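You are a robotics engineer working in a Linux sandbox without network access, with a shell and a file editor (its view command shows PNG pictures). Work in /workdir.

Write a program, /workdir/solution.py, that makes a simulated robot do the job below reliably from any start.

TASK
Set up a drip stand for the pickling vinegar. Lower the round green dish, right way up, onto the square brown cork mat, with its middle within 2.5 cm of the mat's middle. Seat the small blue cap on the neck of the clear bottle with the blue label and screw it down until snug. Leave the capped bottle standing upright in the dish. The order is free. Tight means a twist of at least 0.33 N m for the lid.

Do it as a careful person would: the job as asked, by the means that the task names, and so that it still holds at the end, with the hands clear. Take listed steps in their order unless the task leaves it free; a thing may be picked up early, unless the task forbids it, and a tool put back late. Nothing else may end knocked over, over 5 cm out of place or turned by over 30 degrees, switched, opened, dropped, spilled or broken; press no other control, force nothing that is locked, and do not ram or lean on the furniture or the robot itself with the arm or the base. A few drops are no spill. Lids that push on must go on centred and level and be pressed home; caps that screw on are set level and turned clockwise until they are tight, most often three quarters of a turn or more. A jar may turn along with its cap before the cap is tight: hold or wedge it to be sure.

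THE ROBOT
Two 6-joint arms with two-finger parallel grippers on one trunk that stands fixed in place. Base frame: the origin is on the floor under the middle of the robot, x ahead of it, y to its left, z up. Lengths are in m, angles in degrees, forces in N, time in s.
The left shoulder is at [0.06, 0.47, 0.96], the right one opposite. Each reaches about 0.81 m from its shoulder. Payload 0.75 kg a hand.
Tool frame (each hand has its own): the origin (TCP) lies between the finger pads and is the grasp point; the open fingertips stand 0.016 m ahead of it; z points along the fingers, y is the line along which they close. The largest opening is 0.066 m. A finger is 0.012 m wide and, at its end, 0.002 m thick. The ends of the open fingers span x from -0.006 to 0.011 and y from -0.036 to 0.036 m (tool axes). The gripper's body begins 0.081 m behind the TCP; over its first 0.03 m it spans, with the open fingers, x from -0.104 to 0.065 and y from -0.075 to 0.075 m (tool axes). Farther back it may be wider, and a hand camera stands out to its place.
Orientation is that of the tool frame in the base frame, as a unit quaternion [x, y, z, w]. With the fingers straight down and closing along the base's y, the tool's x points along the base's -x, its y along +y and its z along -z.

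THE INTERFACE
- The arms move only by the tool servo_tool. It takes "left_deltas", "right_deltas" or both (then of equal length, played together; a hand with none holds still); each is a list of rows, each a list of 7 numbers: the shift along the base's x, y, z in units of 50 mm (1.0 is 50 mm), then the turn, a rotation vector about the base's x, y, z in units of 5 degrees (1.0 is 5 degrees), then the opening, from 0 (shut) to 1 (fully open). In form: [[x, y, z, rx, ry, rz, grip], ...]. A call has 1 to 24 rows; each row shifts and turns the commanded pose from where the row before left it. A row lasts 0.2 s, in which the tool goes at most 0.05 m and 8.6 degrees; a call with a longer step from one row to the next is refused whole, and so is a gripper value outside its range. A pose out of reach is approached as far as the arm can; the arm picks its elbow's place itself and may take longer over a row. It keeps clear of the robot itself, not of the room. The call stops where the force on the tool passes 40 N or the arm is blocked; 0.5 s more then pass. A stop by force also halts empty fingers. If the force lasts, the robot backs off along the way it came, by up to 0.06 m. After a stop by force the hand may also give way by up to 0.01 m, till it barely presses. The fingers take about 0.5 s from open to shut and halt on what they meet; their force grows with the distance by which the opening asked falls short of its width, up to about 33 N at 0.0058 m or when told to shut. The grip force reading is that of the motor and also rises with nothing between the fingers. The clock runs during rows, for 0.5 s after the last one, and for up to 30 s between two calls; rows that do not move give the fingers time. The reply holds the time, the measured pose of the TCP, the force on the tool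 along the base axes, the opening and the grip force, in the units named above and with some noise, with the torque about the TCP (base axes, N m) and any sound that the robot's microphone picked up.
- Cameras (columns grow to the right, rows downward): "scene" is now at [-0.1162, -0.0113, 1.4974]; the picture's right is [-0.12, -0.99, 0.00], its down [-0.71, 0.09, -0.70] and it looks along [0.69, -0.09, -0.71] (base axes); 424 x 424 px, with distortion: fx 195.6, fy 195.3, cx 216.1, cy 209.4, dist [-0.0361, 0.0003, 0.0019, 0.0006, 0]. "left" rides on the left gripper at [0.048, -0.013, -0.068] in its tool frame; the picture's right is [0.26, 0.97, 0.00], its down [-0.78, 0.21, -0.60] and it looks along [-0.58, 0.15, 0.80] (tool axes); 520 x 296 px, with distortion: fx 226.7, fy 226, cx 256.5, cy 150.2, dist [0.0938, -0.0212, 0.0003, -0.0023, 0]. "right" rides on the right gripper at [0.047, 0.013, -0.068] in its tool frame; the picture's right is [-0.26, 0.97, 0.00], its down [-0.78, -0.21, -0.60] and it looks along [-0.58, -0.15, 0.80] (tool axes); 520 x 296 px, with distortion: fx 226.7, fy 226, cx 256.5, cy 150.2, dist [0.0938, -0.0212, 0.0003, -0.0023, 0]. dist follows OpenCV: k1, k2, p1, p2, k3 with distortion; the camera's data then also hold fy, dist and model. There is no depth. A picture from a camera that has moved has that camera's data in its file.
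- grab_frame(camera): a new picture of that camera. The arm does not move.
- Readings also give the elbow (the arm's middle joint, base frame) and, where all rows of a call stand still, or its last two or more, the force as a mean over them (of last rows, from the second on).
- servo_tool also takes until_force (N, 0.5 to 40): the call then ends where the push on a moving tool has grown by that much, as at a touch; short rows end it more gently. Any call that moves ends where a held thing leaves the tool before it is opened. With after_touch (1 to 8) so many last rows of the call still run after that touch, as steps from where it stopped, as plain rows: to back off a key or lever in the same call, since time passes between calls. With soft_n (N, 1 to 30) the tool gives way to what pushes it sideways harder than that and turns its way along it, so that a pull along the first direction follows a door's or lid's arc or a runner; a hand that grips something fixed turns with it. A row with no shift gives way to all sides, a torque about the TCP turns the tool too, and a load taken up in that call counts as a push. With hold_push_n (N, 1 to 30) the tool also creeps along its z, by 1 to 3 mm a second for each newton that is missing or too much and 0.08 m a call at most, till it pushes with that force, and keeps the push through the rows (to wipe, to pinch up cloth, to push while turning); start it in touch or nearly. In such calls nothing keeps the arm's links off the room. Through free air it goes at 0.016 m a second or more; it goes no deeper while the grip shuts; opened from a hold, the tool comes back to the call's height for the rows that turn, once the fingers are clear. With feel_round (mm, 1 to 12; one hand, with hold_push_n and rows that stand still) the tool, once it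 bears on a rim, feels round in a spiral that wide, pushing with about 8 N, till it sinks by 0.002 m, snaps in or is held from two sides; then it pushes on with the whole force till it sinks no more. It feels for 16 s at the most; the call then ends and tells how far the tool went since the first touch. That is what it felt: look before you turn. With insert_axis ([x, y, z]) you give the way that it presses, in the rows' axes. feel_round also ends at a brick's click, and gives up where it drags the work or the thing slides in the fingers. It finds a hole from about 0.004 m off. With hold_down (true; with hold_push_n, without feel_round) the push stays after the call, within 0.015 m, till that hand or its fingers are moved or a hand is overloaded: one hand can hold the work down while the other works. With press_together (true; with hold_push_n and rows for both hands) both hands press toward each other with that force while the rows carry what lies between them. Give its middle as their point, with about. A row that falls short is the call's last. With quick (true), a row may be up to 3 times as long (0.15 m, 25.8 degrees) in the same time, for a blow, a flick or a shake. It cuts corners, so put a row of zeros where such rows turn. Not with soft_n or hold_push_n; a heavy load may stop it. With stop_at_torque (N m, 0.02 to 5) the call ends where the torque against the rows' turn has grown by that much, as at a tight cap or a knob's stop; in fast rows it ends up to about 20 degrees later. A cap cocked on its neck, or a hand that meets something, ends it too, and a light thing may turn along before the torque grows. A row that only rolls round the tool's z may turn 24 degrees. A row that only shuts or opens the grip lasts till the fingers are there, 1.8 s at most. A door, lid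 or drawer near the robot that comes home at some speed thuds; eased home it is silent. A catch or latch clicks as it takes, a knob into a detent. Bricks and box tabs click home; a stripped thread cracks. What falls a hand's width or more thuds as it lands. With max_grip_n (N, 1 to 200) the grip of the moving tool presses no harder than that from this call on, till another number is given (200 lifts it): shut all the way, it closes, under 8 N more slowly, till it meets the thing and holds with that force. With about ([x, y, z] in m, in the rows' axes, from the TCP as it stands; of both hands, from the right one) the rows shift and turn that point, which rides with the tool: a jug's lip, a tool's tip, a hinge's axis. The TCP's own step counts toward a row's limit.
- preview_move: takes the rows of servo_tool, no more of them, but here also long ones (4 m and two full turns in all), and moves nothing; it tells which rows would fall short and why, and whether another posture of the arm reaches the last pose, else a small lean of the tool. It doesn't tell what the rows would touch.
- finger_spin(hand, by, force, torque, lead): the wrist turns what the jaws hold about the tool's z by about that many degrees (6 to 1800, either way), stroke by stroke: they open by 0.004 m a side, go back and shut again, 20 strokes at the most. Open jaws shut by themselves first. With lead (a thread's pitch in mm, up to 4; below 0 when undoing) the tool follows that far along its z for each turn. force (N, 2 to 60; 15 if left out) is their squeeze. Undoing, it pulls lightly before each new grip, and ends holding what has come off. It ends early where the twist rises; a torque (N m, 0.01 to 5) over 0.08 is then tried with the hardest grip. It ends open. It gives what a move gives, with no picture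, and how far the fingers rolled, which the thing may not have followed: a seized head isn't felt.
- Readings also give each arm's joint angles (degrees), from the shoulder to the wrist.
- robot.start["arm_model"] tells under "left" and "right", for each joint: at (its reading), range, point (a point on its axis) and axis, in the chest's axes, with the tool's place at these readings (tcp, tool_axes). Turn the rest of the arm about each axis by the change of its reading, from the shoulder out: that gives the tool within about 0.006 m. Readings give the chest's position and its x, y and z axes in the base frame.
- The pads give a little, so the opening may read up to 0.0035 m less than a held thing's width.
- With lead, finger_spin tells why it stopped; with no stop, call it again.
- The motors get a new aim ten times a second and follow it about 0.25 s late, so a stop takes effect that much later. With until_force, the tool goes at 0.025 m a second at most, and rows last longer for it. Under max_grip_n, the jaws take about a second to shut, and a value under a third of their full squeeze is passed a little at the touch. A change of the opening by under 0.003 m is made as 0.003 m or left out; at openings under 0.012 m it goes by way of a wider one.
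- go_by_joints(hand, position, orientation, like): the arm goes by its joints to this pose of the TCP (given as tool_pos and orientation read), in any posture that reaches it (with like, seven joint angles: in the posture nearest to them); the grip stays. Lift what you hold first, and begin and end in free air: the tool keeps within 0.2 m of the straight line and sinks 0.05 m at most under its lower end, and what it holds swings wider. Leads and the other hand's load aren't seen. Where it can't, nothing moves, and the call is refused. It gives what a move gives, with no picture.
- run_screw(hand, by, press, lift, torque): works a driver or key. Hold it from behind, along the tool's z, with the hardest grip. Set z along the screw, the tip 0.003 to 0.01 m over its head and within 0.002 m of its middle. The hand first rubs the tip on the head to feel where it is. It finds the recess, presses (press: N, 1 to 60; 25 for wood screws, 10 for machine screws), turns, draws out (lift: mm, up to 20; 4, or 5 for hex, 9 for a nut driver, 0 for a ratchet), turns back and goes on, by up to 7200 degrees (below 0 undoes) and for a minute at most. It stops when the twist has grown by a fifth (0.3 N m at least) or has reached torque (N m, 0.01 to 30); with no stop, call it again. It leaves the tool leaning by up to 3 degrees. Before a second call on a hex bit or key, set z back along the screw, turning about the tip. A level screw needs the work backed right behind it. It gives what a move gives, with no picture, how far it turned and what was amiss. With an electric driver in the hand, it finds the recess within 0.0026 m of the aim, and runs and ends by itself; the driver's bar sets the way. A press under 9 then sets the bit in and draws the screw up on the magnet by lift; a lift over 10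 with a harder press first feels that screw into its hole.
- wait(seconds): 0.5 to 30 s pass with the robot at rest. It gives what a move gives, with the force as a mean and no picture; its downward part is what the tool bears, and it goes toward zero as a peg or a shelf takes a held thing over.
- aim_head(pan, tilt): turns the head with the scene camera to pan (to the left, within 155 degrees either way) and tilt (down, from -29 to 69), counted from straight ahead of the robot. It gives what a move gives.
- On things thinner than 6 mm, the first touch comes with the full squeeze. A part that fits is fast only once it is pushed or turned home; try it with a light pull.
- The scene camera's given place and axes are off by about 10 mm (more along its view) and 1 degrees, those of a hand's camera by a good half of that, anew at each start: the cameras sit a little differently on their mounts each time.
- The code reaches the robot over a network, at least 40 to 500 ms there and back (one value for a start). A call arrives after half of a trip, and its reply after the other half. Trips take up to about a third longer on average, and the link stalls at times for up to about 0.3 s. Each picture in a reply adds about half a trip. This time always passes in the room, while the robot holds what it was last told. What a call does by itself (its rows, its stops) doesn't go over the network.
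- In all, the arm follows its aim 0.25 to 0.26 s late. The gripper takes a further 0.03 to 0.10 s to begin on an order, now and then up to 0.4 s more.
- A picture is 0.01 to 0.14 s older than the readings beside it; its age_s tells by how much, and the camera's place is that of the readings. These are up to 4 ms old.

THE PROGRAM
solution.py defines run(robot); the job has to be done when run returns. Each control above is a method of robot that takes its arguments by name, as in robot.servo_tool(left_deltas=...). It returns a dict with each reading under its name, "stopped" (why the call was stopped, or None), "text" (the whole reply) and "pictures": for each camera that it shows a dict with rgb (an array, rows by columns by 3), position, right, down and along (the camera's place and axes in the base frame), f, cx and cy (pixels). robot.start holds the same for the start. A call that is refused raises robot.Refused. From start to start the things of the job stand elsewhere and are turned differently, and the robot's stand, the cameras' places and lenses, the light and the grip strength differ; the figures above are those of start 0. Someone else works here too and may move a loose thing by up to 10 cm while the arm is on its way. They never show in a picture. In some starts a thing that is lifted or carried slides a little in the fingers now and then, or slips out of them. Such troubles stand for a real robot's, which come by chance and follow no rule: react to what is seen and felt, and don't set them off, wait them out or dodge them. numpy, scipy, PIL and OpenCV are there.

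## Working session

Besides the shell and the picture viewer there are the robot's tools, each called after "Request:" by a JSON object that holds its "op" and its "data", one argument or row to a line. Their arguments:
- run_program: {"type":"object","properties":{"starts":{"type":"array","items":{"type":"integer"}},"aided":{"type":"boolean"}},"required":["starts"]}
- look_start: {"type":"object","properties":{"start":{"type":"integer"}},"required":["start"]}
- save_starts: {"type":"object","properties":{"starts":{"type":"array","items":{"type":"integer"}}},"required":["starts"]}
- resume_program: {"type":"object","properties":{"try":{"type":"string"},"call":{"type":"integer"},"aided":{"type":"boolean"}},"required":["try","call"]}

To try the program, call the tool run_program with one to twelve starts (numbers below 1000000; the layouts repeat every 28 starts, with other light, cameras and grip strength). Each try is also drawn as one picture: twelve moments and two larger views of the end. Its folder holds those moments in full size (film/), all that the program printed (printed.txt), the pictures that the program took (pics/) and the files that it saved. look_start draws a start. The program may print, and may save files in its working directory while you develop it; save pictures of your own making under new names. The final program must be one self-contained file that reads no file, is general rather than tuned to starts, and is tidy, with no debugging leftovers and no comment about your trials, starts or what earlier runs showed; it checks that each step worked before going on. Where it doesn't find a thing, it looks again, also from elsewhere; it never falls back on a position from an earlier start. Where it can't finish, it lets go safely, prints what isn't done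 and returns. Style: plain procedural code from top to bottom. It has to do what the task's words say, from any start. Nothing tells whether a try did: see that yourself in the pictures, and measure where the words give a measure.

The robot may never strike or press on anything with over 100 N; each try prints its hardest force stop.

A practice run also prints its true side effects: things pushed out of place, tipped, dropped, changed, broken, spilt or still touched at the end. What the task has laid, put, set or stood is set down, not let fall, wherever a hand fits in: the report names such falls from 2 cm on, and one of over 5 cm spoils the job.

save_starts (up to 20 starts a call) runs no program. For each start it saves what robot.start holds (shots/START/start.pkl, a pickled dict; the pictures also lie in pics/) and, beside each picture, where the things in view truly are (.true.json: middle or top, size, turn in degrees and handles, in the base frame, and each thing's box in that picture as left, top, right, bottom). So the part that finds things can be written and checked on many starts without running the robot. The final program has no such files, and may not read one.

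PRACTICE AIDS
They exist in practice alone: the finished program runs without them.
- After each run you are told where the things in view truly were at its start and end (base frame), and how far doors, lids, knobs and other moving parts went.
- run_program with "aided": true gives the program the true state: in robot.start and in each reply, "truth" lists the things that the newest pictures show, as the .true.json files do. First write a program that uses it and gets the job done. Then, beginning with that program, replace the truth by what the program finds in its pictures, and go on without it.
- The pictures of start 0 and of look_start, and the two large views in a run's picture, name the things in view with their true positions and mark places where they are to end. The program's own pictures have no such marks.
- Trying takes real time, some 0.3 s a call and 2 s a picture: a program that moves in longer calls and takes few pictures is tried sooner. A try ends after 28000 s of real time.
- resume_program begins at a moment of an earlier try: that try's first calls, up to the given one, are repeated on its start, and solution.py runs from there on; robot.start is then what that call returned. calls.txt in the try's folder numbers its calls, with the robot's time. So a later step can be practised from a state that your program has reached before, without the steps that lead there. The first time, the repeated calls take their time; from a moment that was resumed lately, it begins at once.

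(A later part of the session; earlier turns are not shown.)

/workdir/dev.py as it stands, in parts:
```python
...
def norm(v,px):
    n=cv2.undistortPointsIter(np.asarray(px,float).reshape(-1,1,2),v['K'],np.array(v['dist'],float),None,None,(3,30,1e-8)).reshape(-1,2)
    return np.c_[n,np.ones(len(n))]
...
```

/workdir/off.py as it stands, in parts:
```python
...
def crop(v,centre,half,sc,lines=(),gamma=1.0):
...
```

Request:
{"op": "run_program", "data": {
  "starts": [173,174,175,177,178,179,180,181,182,183,184,197]
}}

```text
start 173: the program ran to its end; ended at 558 s after 393 calls; force stops 0; side effects: none; picture: runs/051_start173/film.png
truly, at the start (base frame, m): nut dish middle [0.368, -0.274, 0.93], turned 82.0 degrees; cork trivet middle [0.329, -0.07, 0.913], turned -90.0 degrees; condiment bottle middle [0.391, 0.142, 1.026], turned -158.0 degrees; nut dish top [0.368, -0.274, 0.914], turned 82.0 degrees; popping corn cup middle [0.34, 0.6, 0.94], turned -90.0 degrees; apple ring middle [0.31, -0.63, 0.913], turned -90.0 degrees; apple ring middle [0.385, -0.63, 0.913], turned -90.0 degrees; lid middle [0.559, -0.55, 0.999], turned -90.0 degrees; apple ring middle [0.46, -0.63, 0.913], turned -90.0 degrees; pint canning jar middle [0.529, -0.32, 0.971], turned -90.0 degrees; screw-top jelly jar middle [0.559, -0.55, 0.956], turned -90.0 degrees; lid middle [0.37, 0.22, 0.919], turned -90.0 degrees; hot air popcorn popper middle [0.549, 0.68, 1.02], turned -90.0 degrees; syrup pitcher middle [0.679, -0.573, 0.96], turned -90.0 degrees; jar cabinet right drawer middle [0.462, 0.374, 0.755], slid to 0.0 (shut 0.0, open 0.368); crumpled cloth middle [0.679, -0.418, 0.942], turned -90.0 degrees
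truly, at the end (base frame, m): nut dish middle [0.32, -0.07, 0.936], turned 111.0 degrees; cork trivet middle [0.329, -0.07, 0.913], turned -90.0 degrees; condiment bottle middle [0.318, -0.069, 1.036], turned -177.0 degrees; popping corn cup middle [0.34, 0.6, 0.94], turned -90.0 degrees; lid middle [0.559, -0.55, 0.999], turned -90.0 degrees; apple ring middle [0.31, -0.63, 0.913], turned -90.0 degrees; apple ring middle [0.385, -0.63, 0.913], turned -90.0 degrees; pint canning jar middle [0.529, -0.32, 0.971], turned -90.0 degrees; apple ring middle [0.46, -0.63, 0.913], turned -90.0 degrees; screw-top jelly jar middle [0.559, -0.55, 0.956], turned -90.0 degrees; hot air popcorn popper middle [0.549, 0.68, 1.02], turned -90.0 degrees; lid middle [0.318, -0.069, 1.148], turned 134.0 degrees
truly, parts that move: jar cabinet right drawer slides from 0 (shut) to 368 (open) mm: 0 at the start, 0 to 0 on the way, 0 at the end; popper switch turns from 0 (shut) to 60 (open) degrees: 0 at the start, 0 to 0 on the way, 0 at the end; popper hood turns from 0 (shut) to 100 (open) degrees: -0 at the start, -0 to -0 on the way, -0 at the end; blind slat turns from 0 (shut) to 72 (open) degrees: 0 at the start, 0 to 0 on the way, 0 at the end; blind slat turns from 0 (shut) to 72 (open) degrees: 0 at the start, 0 to 0 on the way, 0 at the end; blind slat turns from 0 (shut) to 72 (open) degrees: 0 at the start, 0 to 0 on the way, 0 at the end; blind slat turns from 0 (shut) to 72 (open) degrees: 0 at the start, 0 to 0 on the way, 0 at the end; blind slat turns from 0 (shut) to 72 (open) degrees: 0 at the start, 0 to 0 on the way, 0 at the end
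Setback: the bottle is not where it was.
Setback: the bottle is not where it was.
Done: the capped bottle stands in the dish on the mat.

start 174: the program ran to its end; ended at 510 s after 359 calls; force stops 0; side effects: none; picture: runs/051_start174/film.png
truly, at the start (base frame, m): nut dish middle [0.447, -0.317, 0.93], turned 39.0 degrees; cork trivet middle [0.406, -0.061, 0.913], turned 82.0 degrees; condiment bottle middle [0.372, 0.109, 1.026], turned 14.0 degrees; nut dish top [0.447, -0.317, 0.914], turned 39.0 degrees; popping corn cup middle [0.39, 0.6, 0.94], turned -90.0 degrees; apple ring middle [0.36, -0.63, 0.913], turned -90.0 degrees; apple ring middle [0.435, -0.63, 0.913], turned -90.0 degrees; apple ring middle [0.51, -0.63, 0.913], turned -90.0 degrees; popper switch middle [0.513, 0.68, 0.954], turned to 0.0 degrees (shut 0.0, open 60.0); lid middle [0.42, 0.22, 0.919], turned -90.0 degrees; lid middle [0.641, -0.55, 0.999], turned -90.0 degrees; popper hood middle [0.598, 0.719, 1.169], turned to -0.0 degrees (shut 0.0, open 100.0); pint canning jar middle [0.611, -0.32, 0.971], turned -90.0 degrees; hot air popcorn popper middle [0.599, 0.68, 1.02], turned -90.0 degrees; screw-top jelly jar middle [0.641, -0.55, 0.956], turned -90.0 degrees
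truly, at the end (base frame, m): nut dish middle [0.402, -0.059, 0.936], turned 69.0 degrees; cork trivet middle [0.406, -0.061, 0.913], turned 82.0 degrees; condiment bottle middle [0.4, -0.056, 1.036], turned 4.0 degrees; popping corn cup middle [0.39, 0.6, 0.94], turned -90.0 degrees; apple ring middle [0.36, -0.63, 0.913], turned -90.0 degrees; apple ring middle [0.435, -0.63, 0.913], turned -90.0 degrees; popper hood middle [0.598, 0.719, 1.169], turned to -0.0 degrees (shut 0.0, open 100.0); apple ring middle [0.51, -0.63, 0.913], turned -90.0 degrees; popper switch middle [0.513, 0.68, 0.954], turned to 0.0 degrees (shut 0.0, open 60.0); lid middle [0.641, -0.55, 0.999], turned -90.0 degrees; pint canning jar middle [0.611, -0.32, 0.971], turned -90.0 degrees; lid middle [0.4, -0.056, 1.147], turned 119.0 degrees; screw-top jelly jar middle [0.641, -0.55, 0.956], turned -90.0 degrees; hot air popcorn popper middle [0.599, 0.68, 1.02], turned -90.0 degrees
truly, parts that move: popper switch turns from 0 (shut) to 60 (open) degrees: 0 at the start, 0 to 0 on the way, 0 at the end; popper hood turns from 0 (shut) to 100 (open) degrees: -0 at the start, -0 to -0 on the way, -0 at the end; jar cabinet right drawer slides from 0 (shut) to 368 (open) mm: 0 at the start, 0 to 0 on the way, 0 at the end; window cabinet left drawer slides from 0 (shut) to 368 (open) mm: 0 at the start, 0 to 0 on the way, 0 at the end; window cabinet right drawer slides from 0 (shut) to 368 (open) mm: 0 at the start, 0 to 0 on the way, 0 at the end
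Done: the capped bottle stands in the dish on the mat.

start 175: the program ran to its end; ended at 433 s after 344 calls; force stops 0; side effects: none; picture: runs/051_start175/film.png
truly, at the start (base frame, m): nut dish middle [0.45, -0.229, 0.93], turned -17.0 degrees; cork trivet middle [0.385, -0.013, 0.913], turned -123.0 degrees; condiment bottle middle [0.302, 0.172, 1.026], turned 3.0 degrees; nut dish top [0.45, -0.229, 0.914], turned -17.0 degrees; apple ring middle [0.31, -0.53, 0.913], turned -90.0 degrees; apple ring middle [0.385, -0.53, 0.913], turned -90.0 degrees; lid middle [0.37, 0.32, 0.919], turned -90.0 degrees; apple ring middle [0.46, -0.53, 0.913], turned -90.0 degrees; popping corn cup middle [0.34, 0.7, 0.94], turned -90.0 degrees; lid middle [0.63, -0.51, 0.999], turned -90.0 degrees; screw-top jelly jar middle [0.63, -0.51, 0.956], turned -90.0 degrees; popper switch middle [0.463, 0.78, 0.954], turned to 0.0 degrees (shut 0.0, open 60.0); pint canning jar middle [0.6, -0.28, 0.971], turned -90.0 degrees; dehydrator top tray middle [0.597, -0.76, 1.077], slid to 0.0 (shut 0.0, open 0.19); popper hood middle [0.548, 0.819, 1.169], turned to -0.0 degrees (shut 0.0, open 100.0); jar cabinet right drawer middle [0.462, 0.474, 0.755], slid to 0.0 (shut 0.0, open 0.368)
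truly, at the end (base frame, m): nut dish middle [0.389, -0.008, 0.936], turned 0.0 degrees; cork trivet middle [0.389, -0.008, 0.913], turned -122.0 degrees; condiment bottle middle [0.389, -0.011, 1.036], turned -10.0 degrees; nut dish top [0.389, -0.008, 0.92], turned 0.0 degrees; apple ring middle [0.31, -0.53, 0.913], turned -90.0 degrees; apple ring middle [0.385, -0.53, 0.913], turned -90.0 degrees; apple ring middle [0.46, -0.53, 0.913], turned -90.0 degrees; popping corn cup middle [0.34, 0.7, 0.94], turned -90.0 degrees; lid middle [0.63, -0.51, 0.999], turned -90.0 degrees; popper hood middle [0.548, 0.819, 1.169], turned to -0.0 degrees (shut 0.0, open 100.0); popper switch middle [0.463, 0.78, 0.954], turned to 0.0 degrees (shut 0.0, open 60.0); screw-top jelly jar middle [0.63, -0.51, 0.956], turned -90.0 degrees; dehydrator top tray middle [0.597, -0.76, 1.077], slid to 0.0 (shut 0.0, open 0.19)
truly, parts that move: popper switch turns from 0 (shut) to 60 (open) degrees: 0 at the start, 0 to 0 on the way, 0 at the end; dehydrator top tray slides from 0 (shut) to 190 (open) mm: 0 at the start, 0 to 0 on the way, 0 at the end; popper hood turns from 0 (shut) to 100 (open) degrees: -0 at the start, -0 to -0 on the way, -0 at the end; jar cabinet right drawer slides from 0 (shut) to 368 (open) mm: 0 at the start, 0 to 0 on the way, 0 at the end; window cabinet right drawer slides from 0 (shut) to 368 (open) mm: 0 at the start, 0 to 0 on the way, 0 at the end; dehydrator middle tray slides from 0 (shut) to 190 (open) mm: 0 at the start, 0 to 0 on the way, 0 at the end; blind slat turns from 0 (shut) to 72 (open) degrees: 0 at the start, 0 to 0 on the way, 0 at the end; blind slat turns from 0 (shut) to 72 (open) degrees: 0 at the start, 0 to 0 on the way,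 0 at the end
Setback: the dish is not where it was.
Setback: the dish slipped out of the right hand.
Setback: the dish slipped out of the right hand.
Done: the capped bottle stands in the dish on the mat.

start 177: the program ran to its end; ended at 441 s after 352 calls; force stops 0; side effects: none; picture: runs/051_start177/film.png
truly, at the start (base frame, m): nut dish middle [0.376, -0.2, 0.93], turned -1.0 degrees; cork trivet middle [0.372, 0.06, 0.913], turned -93.0 degrees; condiment bottle middle [0.474, 0.296, 1.026], turned -112.0 degrees; nut dish top [0.376, -0.2, 0.914], turned -1.0 degrees; apple ring middle [0.31, -0.58, 0.913], turned -90.0 degrees; apple ring middle [0.385, -0.58, 0.913], turned -90.0 degrees; popping corn cup middle [0.34, 0.65, 0.94], turned -90.0 degrees; apple ring middle [0.46, -0.58, 0.913], turned -90.0 degrees; lid middle [0.37, 0.27, 0.919], turned -90.0 degrees; lid middle [0.63, -0.444, 0.999], turned -90.0 degrees; popper switch middle [0.463, 0.73, 0.954], turned to 0.0 degrees (shut 0.0, open 60.0); popper hood middle [0.548, 0.769, 1.169], turned to -0.0 degrees (shut 0.0, open 100.0); screw-top jelly jar middle [0.63, -0.444, 0.956], turned -90.0 degrees; hot air popcorn popper middle [0.549, 0.73, 1.02], turned -90.0 degrees; jar cabinet right drawer middle [0.462, 0.424, 0.755], slid to 0.0 (shut 0.0, open 0.368); window cabinet right drawer middle [0.463, -0.534, 0.756], slid to 0.0 (shut 0.0, open 0.368)
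truly, at the end (base frame, m): nut dish middle [0.38, 0.055, 0.936], turned 6.0 degrees; cork trivet middle [0.372, 0.061, 0.913], turned -93.0 degrees; condiment bottle middle [0.379, 0.057, 1.036], turned -143.0 degrees; apple ring middle [0.31, -0.58, 0.913], turned -90.0 degrees; popping corn cup middle [0.34, 0.65, 0.94], turned -90.0 degrees; apple ring middle [0.385, -0.58, 0.913], turned -90.0 degrees; apple ring middle [0.46, -0.58, 0.913], turned -90.0 degrees; popper hood middle [0.548, 0.769, 1.169], turned to -0.0 degrees (shut 0.0, open 100.0); lid middle [0.63, -0.444, 0.999], turned -90.0 degrees; popper switch middle [0.463, 0.73, 0.954], turned to 0.0 degrees (shut 0.0, open 60.0); lid middle [0.379, 0.057, 1.148], turned 112.0 degrees; hot air popcorn popper middle [0.549, 0.73, 1.02], turned -90.0 degrees; screw-top jelly jar middle [0.63, -0.444, 0.956], turned -90.0 degrees
truly, parts that move: popper switch turns from 0 (shut) to 60 (open) degrees: 0 at the start, 0 to 0 on the way, 0 at the end; popper hood turns from 0 (shut) to 100 (open) degrees: -0 at the start, -0 to -0 on the way, -0 at the end; jar cabinet right drawer slides from 0 (shut) to 368 (open) mm: 0 at the start, 0 to 0 on the way, 0 at the end; window cabinet right drawer slides from 0 (shut) to 368 (open) mm: 0 at the start, 0 to 0 on the way, 0 at the end; blind slat turns from 0 (shut) to 72 (open) degrees: 0 at the start, 0 to 0 on the way, 0 at the end; blind slat turns from 0 (shut) to 72 (open) degrees: 0 at the start, 0 to 0 on the way, 0 at the end; blind slat turns from 0 (shut) to 72 (open) degrees: 0 at the start, 0 to 0 on the way, 0 at the end; blind slat turns from 0 (shut) to 72 (open) degrees: 0 at the start, 0 to 0 on the way, 0 at the end
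Done: the capped bottle stands in the dish on the mat.

start 178: the program ran to its end; ended at 303 s after 259 calls; force stops 0; side effects: none; picture: runs/051_start178/film.png
truly, at the start (base frame, m): nut dish middle [0.409, -0.317, 0.93], turned 129.0 degrees; cork trivet middle [0.351, -0.102, 0.913], turned -79.0 degrees; condiment bottle middle [0.293, 0.152, 1.026], turned -162.0 degrees; nut dish top [0.409, -0.317, 0.914], turned 129.0 degrees; apple ring middle [0.31, -0.58, 0.913], turned -90.0 degrees; apple ring middle [0.385, -0.58, 0.913], turned -90.0 degrees; popping corn cup middle [0.34, 0.65, 0.94], turned -90.0 degrees; apple ring middle [0.46, -0.58, 0.913], turned -90.0 degrees; lid middle [0.37, 0.27, 0.919], turned -90.0 degrees; popper switch middle [0.463, 0.73, 0.954], turned to 0.0 degrees (shut 0.0, open 60.0); lid middle [0.63, -0.547, 0.999], turned -90.0 degrees; popper hood middle [0.548, 0.769, 1.169], turned to -0.0 degrees (shut 0.0, open 100.0); pint canning jar middle [0.6, -0.317, 0.971], turned -90.0 degrees; screw-top jelly jar middle [0.63, -0.547, 0.956], turned -90.0 degrees; hot air popcorn popper middle [0.549, 0.73, 1.02], turned -90.0 degrees; jar cabinet right drawer middle [0.462, 0.424, 0.755], slid to 0.0 (shut 0.0, open 0.368)
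truly, at the end (base frame, m): nut dish middle [0.358, -0.108, 0.936], turned 143.0 degrees; cork trivet middle [0.351, -0.102, 0.913], turned -80.0 degrees; condiment bottle middle [0.36, -0.111, 1.036], turned -167.0 degrees; nut dish top [0.358, -0.108, 0.92], turned 143.0 degrees; apple ring middle [0.31, -0.58, 0.913], turned -90.0 degrees; apple ring middle [0.385, -0.58, 0.913], turned -90.0 degrees; popping corn cup middle [0.34, 0.65, 0.94], turned -90.0 degrees; apple ring middle [0.46, -0.58, 0.913], turned -90.0 degrees; lid middle [0.36, -0.111, 1.147], turned 145.0 degrees; popper hood middle [0.548, 0.769, 1.169], turned to -0.0 degrees (shut 0.0, open 100.0); lid middle [0.63, -0.547, 0.999], turned -90.0 degrees; popper switch middle [0.463, 0.73, 0.954], turned to 0.0 degrees (shut 0.0, open 60.0); pint canning jar middle [0.6, -0.317, 0.971], turned -90.0 degrees; screw-top jelly jar middle [0.63, -0.547, 0.956], turned -90.0 degrees; hot air popcorn popper middle [0.549, 0.73, 1.02], turned -90.0 degrees
truly, parts that move: popper switch turns from 0 (shut) to 60 (open) degrees: 0 at the start, 0 to 0 on the way, 0 at the end; popper hood turns from 0 (shut) to 100 (open) degrees: -0 at the start, -0 to -0 on the way, -0 at the end; jar cabinet right drawer slides from 0 (shut) to 368 (open) mm: 0 at the start, 0 to 0 on the way, 0 at the end; window cabinet right drawer slides from 0 (shut) to 368 (open) mm: 0 at the start, 0 to 0 on the way, 0 at the end; blind slat turns from 0 (shut) to 72 (open) degrees: 0 at the start, 0 to 0 on the way, 0 at the end; blind slat turns from 0 (shut) to 72 (open) degrees: 0 at the start, 0 to 0 on the way, 0 at the end; blind slat turns from 0 (shut) to 72 (open) degrees: 0 at the start, 0 to 0 on the way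, 0 at the end; blind slat turns from 0 (shut) to 72 (open) degrees: 0 at the start, 0 to 0 on the way, 0 at the end
Done: the capped bottle stands in the dish on the mat.

start 179: the program ran to its end; ended at 466 s after 300 calls; force stops 0; side effects: none; picture: runs/051_start179/film.png
truly, at the start (base frame, m): nut dish middle [0.385, -0.248, 0.93], turned -85.0 degrees; cork trivet middle [0.39, -0.025, 0.913], turned -84.0 degrees; condiment bottle middle [0.387, 0.176, 1.026], turned -28.0 degrees; nut dish top [0.385, -0.248, 0.914], turned -85.0 degrees; apple ring middle [0.31, -0.58, 0.913], turned -90.0 degrees; apple ring middle [0.385, -0.58, 0.913], turned -90.0 degrees; popping corn cup middle [0.34, 0.65, 0.94], turned -90.0 degrees; apple ring middle [0.46, -0.58, 0.913], turned -90.0 degrees; lid middle [0.37, 0.27, 0.919], turned -90.0 degrees; popper switch middle [0.463, 0.73, 0.954], turned to 0.0 degrees (shut 0.0, open 60.0); popper hood middle [0.548, 0.769, 1.169], turned to -0.0 degrees (shut 0.0, open 100.0); lid middle [0.671, -0.5, 0.999], turned -90.0 degrees; hot air popcorn popper middle [0.549, 0.73, 1.02], turned -90.0 degrees; screw-top jelly jar middle [0.671, -0.5, 0.956], turned -90.0 degrees; jar cabinet right drawer middle [0.462, 0.424, 0.755], slid to 0.0 (shut 0.0, open 0.368); window cabinet right drawer middle [0.463, -0.534, 0.756], slid to 0.0 (shut 0.0, open 0.368)
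truly, at the end (base frame, m): nut dish middle [0.392, -0.03, 0.936], turned -73.0 degrees; cork trivet middle [0.39, -0.025, 0.913], turned -84.0 degrees; condiment bottle middle [0.387, -0.028, 1.036], turned -40.0 degrees; apple ring middle [0.31, -0.58, 0.913], turned -90.0 degrees; apple ring middle [0.385, -0.58, 0.913], turned -90.0 degrees; popping corn cup middle [0.34, 0.65, 0.94], turned -90.0 degrees; apple ring middle [0.46, -0.58, 0.913], turned -90.0 degrees; popper hood middle [0.548, 0.769, 1.169], turned to -0.0 degrees (shut 0.0, open 100.0); popper switch middle [0.463, 0.73, 0.954], turned to 0.0 degrees (shut 0.0, open 60.0); lid middle [0.671, -0.5, 0.999], turned -90.0 degrees; hot air popcorn popper middle [0.549, 0.73, 1.02], turned -90.0 degrees
truly, parts that move: popper switch turns from 0 (shut) to 60 (open) degrees: 0 at the start, 0 to 0 on the way, 0 at the end; popper hood turns from 0 (shut) to 100 (open) degrees: -0 at the start, -0 to -0 on the way, -0 at the end; jar cabinet right drawer slides from 0 (shut) to 368 (open) mm: 0 at the start, 0 to 0 on the way, 0 at the end; window cabinet right drawer slides from 0 (shut) to 368 (open) mm: 0 at the start, 0 to 0 on the way, 0 at the end; blind slat turns from 0 (shut) to 72 (open) degrees: 0 at the start, 0 to 0 on the way, 0 at the end; blind slat turns from 0 (shut) to 72 (open) degrees: 0 at the start, 0 to 0 on the way, 0 at the end; blind slat turns from 0 (shut) to 72 (open) degrees: 0 at the start, 0 to 0 on the way, 0 at the end; blind slat turns from 0 (shut) to 72 (open) degrees: 0 at the start, 0 to 0 on the way, 0 at the end
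Done: the capped bottle stands in the dish on the mat.

start 180: the program ran to its end; ended at 529 s after 318 calls; force stops 0; side effects: none; picture: runs/051_start180/film.png
truly, at the start (base frame, m): nut dish middle [0.385, -0.245, 0.93], turned 155.0 degrees; cork trivet middle [0.426, -0.049, 0.913], turned 90.0 degrees; condiment bottle middle [0.382, 0.153, 1.026], turned 132.0 degrees; nut dish top [0.385, -0.245, 0.914], turned 155.0 degrees; apple ring middle [0.31, -0.53, 0.913], turned -90.0 degrees; apple ring middle [0.385, -0.53, 0.913], turned -90.0 degrees; lid middle [0.37, 0.32, 0.919], turned -90.0 degrees; apple ring middle [0.46, -0.53, 0.913], turned -90.0 degrees; popping corn cup middle [0.34, 0.7, 0.94], turned -90.0 degrees; lid middle [0.63, -0.485, 0.999], turned -90.0 degrees; screw-top jelly jar middle [0.63, -0.485, 0.956], turned -90.0 degrees; popper switch middle [0.463, 0.78, 0.954], turned to 0.0 degrees (shut 0.0, open 60.0); pint canning jar middle [0.6, -0.255, 0.971], turned -90.0 degrees; dehydrator top tray middle [0.597, -0.76, 1.077], slid to 0.0 (shut 0.0, open 0.19); jar cabinet right drawer middle [0.462, 0.474, 0.755], slid to 0.0 (shut 0.0, open 0.368); window cabinet right drawer middle [0.463, -0.484, 0.756], slid to 0.0 (shut 0.0, open 0.368)
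truly, at the end (base frame, m): nut dish middle [0.423, -0.046, 0.936], turned 174.0 degrees; cork trivet middle [0.426, -0.048, 0.913], turned 90.0 degrees; condiment bottle middle [0.424, -0.045, 1.036], turned 120.0 degrees; nut dish top [0.423, -0.046, 0.92], turned 174.0 degrees; apple ring middle [0.31, -0.53, 0.913], turned -90.0 degrees; apple ring middle [0.385, -0.53, 0.913], turned -90.0 degrees; apple ring middle [0.46, -0.53, 0.913], turned -90.0 degrees; popping corn cup middle [0.34, 0.7, 0.94], turned -90.0 degrees; lid middle [0.63, -0.485, 0.999], turned -90.0 degrees; screw-top jelly jar middle [0.63, -0.485, 0.956], turned -90.0 degrees; dehydrator top tray middle [0.597, -0.76, 1.077], slid to 0.0 (shut 0.0, open 0.19); popper switch middle [0.463, 0.78, 0.954], turned to 0.0 degrees (shut 0.0, open 60.0)
truly, parts that move: popper switch turns from 0 (shut) to 60 (open) degrees: 0 at the start, 0 to 0 on the way, 0 at the end; dehydrator top tray slides from 0 (shut) to 190 (open) mm: 0 at the start, 0 to 0 on the way, 0 at the end; jar cabinet right drawer slides from 0 (shut) to 368 (open) mm: 0 at the start, 0 to 0 on the way, 0 at the end; window cabinet right drawer slides from 0 (shut) to 368 (open) mm: 0 at the start, 0 to 0 on the way, 0 at the end; dehydrator middle tray slides from 0 (shut) to 190 (open) mm: 0 at the start, 0 to 0 on the way, 0 at the end; blind slat turns from 0 (shut) to 72 (open) degrees: 0 at the start, 0 to 0 on the way, 0 at the end; blind slat turns from 0 (shut) to 72 (open) degrees: 0 at the start, 0 to 0 on the way, 0 at the end; blind slat turns from 0 (shut) to 72 (open) degrees: 0 at the start, 0 to 0 on the way, 0 at the end
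Setback: the dish is not where it was.
Done: the capped bottle stands in the dish on the mat.

start 181: the program ran to its end; ended at 391 s after 309 calls; force stops 0; side effects: none; picture: runs/051_start181/film.png
truly, at the start (base frame, m): nut dish middle [0.363, -0.313, 0.93], turned 80.0 degrees; cork trivet middle [0.444, -0.02, 0.913], turned -90.0 degrees; condiment bottle middle [0.345, 0.185, 1.026], turned -29.0 degrees; nut dish top [0.363, -0.313, 0.914], turned 80.0 degrees; apple ring middle [0.31, -0.58, 0.913], turned -90.0 degrees; apple ring middle [0.385, -0.58, 0.913], turned -90.0 degrees; popping corn cup middle [0.34, 0.65, 0.94], turned -90.0 degrees; apple ring middle [0.46, -0.58, 0.913], turned -90.0 degrees; lid middle [0.37, 0.27, 0.919], turned -90.0 degrees; popper switch middle [0.463, 0.73, 0.954], turned to 0.0 degrees (shut 0.0, open 60.0); popper hood middle [0.548, 0.769, 1.169], turned to -0.0 degrees (shut 0.0, open 100.0); hot air popcorn popper middle [0.549, 0.73, 1.02], turned -90.0 degrees; lid middle [0.674, -0.5, 0.999], turned -90.0 degrees; screw-top jelly jar middle [0.674, -0.5, 0.956], turned -90.0 degrees; jar cabinet right drawer middle [0.462, 0.424, 0.755], slid to 0.0 (shut 0.0, open 0.368); window cabinet right drawer middle [0.463, -0.534, 0.756], slid to 0.0 (shut 0.0, open 0.368)
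truly, at the end (base frame, m): nut dish middle [0.44, -0.021, 0.936], turned 103.0 degrees; cork trivet middle [0.444, -0.02, 0.913], turned -90.0 degrees; condiment bottle middle [0.435, -0.018, 1.036], turned -39.0 degrees; apple ring middle [0.31, -0.58, 0.913], turned -90.0 degrees; apple ring middle [0.385, -0.58, 0.913], turned -90.0 degrees; popping corn cup middle [0.34, 0.65, 0.94], turned -90.0 degrees; apple ring middle [0.46, -0.58, 0.913], turned -90.0 degrees; popper switch middle [0.463, 0.73, 0.954], turned to 0.0 degrees (shut 0.0, open 60.0); hot air popcorn popper middle [0.549, 0.73, 1.02], turned -90.0 degrees; lid middle [0.674, -0.5, 0.999], turned -90.0 degrees
truly, parts that move: popper switch turns from 0 (shut) to 60 (open) degrees: 0 at the start, 0 to 0 on the way, 0 at the end; popper hood turns from 0 (shut) to 100 (open) degrees: -0 at the start, -0 to -0 on the way, -0 at the end; jar cabinet right drawer slides from 0 (shut) to 368 (open) mm: 0 at the start, 0 to 0 on the way, 0 at the end; window cabinet right drawer slides from 0 (shut) to 368 (open) mm: 0 at the start, 0 to 0 on the way, 0 at the end; blind slat turns from 0 (shut) to 72 (open) degrees: 0 at the start, 0 to 0 on the way, 0 at the end; blind slat turns from 0 (shut) to 72 (open) degrees: 0 at the start, 0 to 0 on the way, 0 at the end; blind slat turns from 0 (shut) to 72 (open) degrees: 0 at the start, 0 to 0 on the way, 0 at the end; blind slat turns from 0 (shut) to 72 (open) degrees: 0 at the start, 0 to 0 on the way, 0 at the end
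Done: the capped bottle stands in the dish on the mat.

start 182: the program ran to its end; ended at 470 s after 425 calls; force stops 0; side effects: none; picture: runs/051_start182/film.png
truly, at the start (base frame, m): nut dish middle [0.54, -0.202, 0.93], turned 165.0 degrees; cork trivet middle [0.473, 0.001, 0.913], turned -86.0 degrees; condiment bottle middle [0.599, 0.233, 1.026], turned 104.0 degrees; nut dish top [0.54, -0.202, 0.914], turned 165.0 degrees; apple ring middle [0.41, -0.58, 0.913], turned -90.0 degrees; popping corn cup middle [0.44, 0.65, 0.94], turned -90.0 degrees; apple ring middle [0.485, -0.58, 0.913], turned -90.0 degrees; lid middle [0.47, 0.27, 0.919], turned -90.0 degrees; apple ring middle [0.56, -0.58, 0.913], turned -90.0 degrees
truly, at the end (base frame, m): nut dish middle [0.476, -0.007, 0.936], turned 176.0 degrees; cork trivet middle [0.473, 0.0, 0.913], turned -86.0 degrees; condiment bottle middle [0.469, -0.005, 1.036], turned 65.0 degrees; apple ring middle [0.41, -0.58, 0.913], turned -90.0 degrees; popping corn cup middle [0.44, 0.65, 0.94], turned -90.0 degrees; apple ring middle [0.485, -0.58, 0.913], turned -90.0 degrees; apple ring middle [0.56, -0.58, 0.913], turned -90.0 degrees
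truly, parts that move: jar cabinet right drawer slides from 0 (shut) to 368 (open) mm: 0 at the start, 0 to 0 on the way, 0 at the end; window cabinet right drawer slides from 0 (shut) to 368 (open) mm: 0 at the start, 0 to 0 on the way, 0 at the end; popper hood turns from 0 (shut) to 100 (open) degrees: -0 at the start, -0 to -0 on the way, -0 at the end; popper switch turns from 0 (shut) to 60 (open) degrees: 0 at the start, 0 to 0 on the way, 0 at the end; window cabinet left drawer slides from 0 (shut) to 368 (open) mm: 0 at the start, 0 to 0 on the way, 0 at the end
Done: the capped bottle stands in the dish on the mat.

start 183: the program ran to its end; ended at 393 s after 314 calls; force stops 0; side effects: none; picture: runs/051_start183/film.png
truly, at the start (base frame, m): nut dish middle [0.315, -0.236, 0.93], turned -92.0 degrees; cork trivet middle [0.427, -0.065, 0.913], turned -88.0 degrees; condiment bottle middle [0.405, 0.13, 1.026], turned -19.0 degrees; nut dish top [0.315, -0.236, 0.914], turned -92.0 degrees; apple ring middle [0.31, -0.58, 0.913], turned -90.0 degrees; apple ring middle [0.385, -0.58, 0.913], turned -90.0 degrees; popping corn cup middle [0.34, 0.65, 0.94], turned -90.0 degrees; apple ring middle [0.46, -0.58, 0.913], turned -90.0 degrees; lid middle [0.37, 0.27, 0.919], turned -90.0 degrees; popper switch middle [0.463, 0.73, 0.954], turned to 0.0 degrees (shut 0.0, open 60.0); lid middle [0.63, -0.545, 0.999], turned -90.0 degrees; popper hood middle [0.548, 0.769, 1.169], turned to -0.0 degrees (shut 0.0, open 100.0); pint canning jar middle [0.6, -0.315, 0.971], turned -90.0 degrees; screw-top jelly jar middle [0.63, -0.545, 0.956], turned -90.0 degrees; hot air popcorn popper middle [0.549, 0.73, 1.02], turned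 -90.0 degrees; jar cabinet right drawer middle [0.462, 0.424, 0.755], slid to 0.0 (shut 0.0, open 0.368)
truly, at the end (base frame, m): nut dish middle [0.422, -0.06, 0.936], turned -78.0 degrees; cork trivet middle [0.427, -0.064, 0.913], turned -88.0 degrees; condiment bottle middle [0.423, -0.06, 1.036], turned -38.0 degrees; nut dish top [0.422, -0.06, 0.92], turned -78.0 degrees; apple ring middle [0.31, -0.58, 0.913], turned -90.0 degrees; apple ring middle [0.385, -0.58, 0.913], turned -90.0 degrees; popping corn cup middle [0.34, 0.65, 0.94], turned -90.0 degrees; apple ring middle [0.46, -0.58, 0.913], turned -90.0 degrees; lid middle [0.63, -0.545, 0.999], turned -90.0 degrees; popper switch middle [0.463, 0.73, 0.954], turned to 0.0 degrees (shut 0.0, open 60.0); pint canning jar middle [0.6, -0.315, 0.971], turned -90.0 degrees; screw-top jelly jar middle [0.63, -0.545, 0.956], turned -90.0 degrees; lid middle [0.423, -0.06, 1.148], turned 71.0 degrees; hot air popcorn popper middle [0.549, 0.73, 1.02], turned -90.0 degrees
truly, parts that move: popper switch turns from 0 (shut) to 60 (open) degrees: 0 at the start, 0 to 0 on the way, 0 at the end; popper hood turns from 0 (shut) to 100 (open) degrees: -0 at the start, -0 to -0 on the way, -0 at the end; jar cabinet right drawer slides from 0 (shut) to 368 (open) mm: 0 at the start, 0 to 0 on the way, 0 at the end; window cabinet right drawer slides from 0 (shut) to 368 (open) mm: 0 at the start, 0 to 0 on the way, 0 at the end; blind slat turns from 0 (shut) to 72 (open) degrees: 0 at the start, 0 to 0 on the way, 0 at the end; blind slat turns from 0 (shut) to 72 (open) degrees: 0 at the start, 0 to 0 on the way, 0 at the end; blind slat turns from 0 (shut) to 72 (open) degrees: 0 at the start, 0 to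 0 on the way, 0 at the end; blind slat turns from 0 (shut) to 72 (open) degrees: 0 at the start, 0 to 0 on the way, 0 at the end
Done: the capped bottle stands in the dish on the mat.

start 184: the program ran to its end; ended at 367 s after 306 calls; force stops 0; side effects: none; picture: runs/051_start184/film.png
truly, at the start (base frame, m): nut dish middle [0.426, -0.157, 0.93], turned -127.0 degrees; cork trivet middle [0.388, 0.03, 0.913], turned -90.0 degrees; condiment bottle middle [0.461, 0.188, 1.026], turned -107.0 degrees; nut dish top [0.426, -0.157, 0.914], turned -127.0 degrees; apple ring middle [0.36, -0.53, 0.913], turned -90.0 degrees; apple ring middle [0.435, -0.53, 0.913], turned -90.0 degrees; lid middle [0.42, 0.32, 0.919], turned -90.0 degrees; apple ring middle [0.51, -0.53, 0.913], turned -90.0 degrees; popping corn cup middle [0.39, 0.7, 0.94], turned -90.0 degrees; lid middle [0.618, -0.45, 0.999], turned -90.0 degrees; screw-top jelly jar middle [0.618, -0.45, 0.956], turned -90.0 degrees; popper switch middle [0.513, 0.78, 0.954], turned to 0.0 degrees (shut 0.0, open 60.0); pint canning jar middle [0.588, -0.22, 0.971], turned -90.0 degrees
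truly, at the end (base frame, m): nut dish middle [0.381, 0.033, 0.936], turned -106.0 degrees; cork trivet middle [0.388, 0.03, 0.913], turned -90.0 degrees; condiment bottle middle [0.38, 0.033, 1.036], turned -142.0 degrees; apple ring middle [0.36, -0.53, 0.913], turned -90.0 degrees; apple ring middle [0.435, -0.53, 0.913], turned -90.0 degrees; popping corn cup middle [0.39, 0.7, 0.94], turned -90.0 degrees; apple ring middle [0.51, -0.53, 0.913], turned -90.0 degrees; lid middle [0.618, -0.45, 0.999], turned -90.0 degrees; screw-top jelly jar middle [0.618, -0.45, 0.956], turned -90.0 degrees
truly, parts that move: popper switch turns from 0 (shut) to 60 (open) degrees: 0 at the start, 0 to 0 on the way, 0 at the end; jar cabinet right drawer slides from 0 (shut) to 368 (open) mm: 0 at the start, 0 to 0 on the way, 0 at the end; window cabinet right drawer slides from 0 (shut) to 368 (open) mm: 0 at the start, 0 to 0 on the way, 0 at the end; dehydrator top tray slides from 0 (shut) to 190 (open) mm: 0 at the start, 0 to 0 on the way, 0 at the end; dehydrator middle tray slides from 0 (shut) to 190 (open) mm: 0 at the start, 0 to 0 on the way, 0 at the end; window cabinet left drawer slides from 0 (shut) to 368 (open) mm: 0 at the start, 0 to 0 on the way, 0 at the end
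Done: the capped bottle stands in the dish on the mat.

start 197: the program ran to its end; ended at 540 s after 362 calls; force stops 0; side effects: none; picture: runs/051_start197/film.png
truly, at the start (base frame, m): nut dish middle [0.382, -0.25, 0.93], turned -105.0 degrees; cork trivet middle [0.365, -0.006, 0.913], turned -78.0 degrees; condiment bottle middle [0.488, 0.182, 1.026], turned 120.0 degrees; nut dish top [0.382, -0.25, 0.914], turned -105.0 degrees; apple ring middle [0.31, -0.58, 0.913], turned -90.0 degrees; apple ring middle [0.385, -0.58, 0.913], turned -90.0 degrees; popping corn cup middle [0.34, 0.65, 0.94], turned -90.0 degrees; apple ring middle [0.46, -0.58, 0.913], turned -90.0 degrees; lid middle [0.37, 0.27, 0.919], turned -90.0 degrees; lid middle [0.63, -0.465, 0.999], turned -90.0 degrees; popper switch middle [0.463, 0.73, 0.954], turned to 0.0 degrees (shut 0.0, open 60.0); popper hood middle [0.548, 0.769, 1.169], turned to -0.0 degrees (shut 0.0, open 100.0); screw-top jelly jar middle [0.63, -0.465, 0.956], turned -90.0 degrees; hot air popcorn popper middle [0.549, 0.73, 1.02], turned -90.0 degrees; pint canning jar middle [0.6, -0.235, 0.971], turned -90.0 degrees; jar cabinet right drawer middle [0.462, 0.424, 0.755], slid to 0.0 (shut 0.0, open 0.368)
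truly, at the end (base frame, m): nut dish middle [0.364, -0.004, 0.936], turned -77.0 degrees; cork trivet middle [0.365, -0.005, 0.913], turned -78.0 degrees; condiment bottle middle [0.368, -0.008, 1.036], turned 84.0 degrees; nut dish top [0.364, -0.004, 0.92], turned -77.0 degrees; apple ring middle [0.31, -0.58, 0.913], turned -90.0 degrees; apple ring middle [0.385, -0.58, 0.913], turned -90.0 degrees; popping corn cup middle [0.34, 0.65, 0.94], turned -90.0 degrees; apple ring middle [0.46, -0.58, 0.913], turned -90.0 degrees; popper hood middle [0.548, 0.769, 1.169], turned to -0.0 degrees (shut 0.0, open 100.0); lid middle [0.63, -0.465, 0.999], turned -90.0 degrees; popper switch middle [0.463, 0.73, 0.954], turned to 0.0 degrees (shut 0.0, open 60.0); screw-top jelly jar middle [0.63, -0.465, 0.956], turned -90.0 degrees; hot air popcorn popper middle [0.549, 0.73, 1.02], turned -90.0 degrees
truly, parts that move: popper switch turns from 0 (shut) to 60 (open) degrees: 0 at the start, 0 to 0 on the way, 0 at the end; popper hood turns from 0 (shut) to 100 (open) degrees: -0 at the start, -0 to -0 on the way, -0 at the end; jar cabinet right drawer slides from 0 (shut) to 368 (open) mm: 0 at the start, 0 to 0 on the way, 0 at the end; blind slat turns from 0 (shut) to 72 (open) degrees: 0 at the start, 0 to 0 on the way, 0 at the end; blind slat turns from 0 (shut) to 72 (open) degrees: 0 at the start, 0 to 0 on the way, 0 at the end; blind slat turns from 0 (shut) to 72 (open) degrees: 0 at the start, 0 to 0 on the way, 0 at the end; blind slat turns from 0 (shut) to 72 (open) degrees: 0 at the start, 0 to 0 on the way, 0 at the end; blind slat turns from 0 (shut) to 72 (open) degrees: 0 at the start, 0 to 0 on the way, 0 at the end
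Setback: the dish has slid in the right hand.
Done: the capped bottle stands in the dish on the mat.
```

```bash
cd /workdir; python3 - <<'E'
from PIL import Image, ImageDraw
import glob, numpy as np
S=[173,174,175,177,178,179,180,181,182,183,184,197]
W=Image.new('RGB',(4*400,3*400))
for i,n in enumerate(S):
    f=sorted(glob.glob(f'runs/051_start{n}/film/*.png'))[-1]
    c=Image.open(f).convert('RGB').crop((220,100,420,300)).resize((400,400),Image.LANCZOS)
    ImageDraw.Draw(c).text((4,4),str(n),fill=(255,255,0))
    W.paste(c,((i%4)*400,(i//4)*400))
W.save('end051.png')
E={173:((.32,-.07),(.329,-.07)),174:((.402,-.059),(.406,-.061)),175:((.389,-.008),(.389,-.008)),177:((.38,.055),(.372,.061)),178:((.358,-.108),(.351,-.102)),179:((.392,-.03),(.39,-.025)),180:((.423,-.046),(.426,-.048)),181:((.44,-.021),(.444,-.02)),182:((.476,-.007),(.473,0)),183:((.422,-.06),(.427,-.064)),184:((.381,.033),(.388,.03)),197:((.364,-.004),(.365,-.005))}
print({n:round(float(np.linalg.norm(np.subtract(*v)))*100,1) for n,v in E.items()})
E
cmp solution.py runs/051_start173/solution.py && echo "file = tested file"
```

```text
{173: 0.9, 174: 0.4, 175: 0.0, 177: 1.0, 178: 0.9, 179: 0.5, 180: 0.4, 181: 0.4, 182: 0.8, 183: 0.6, 184: 0.8, 197: 0.1}
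file = tested file
```

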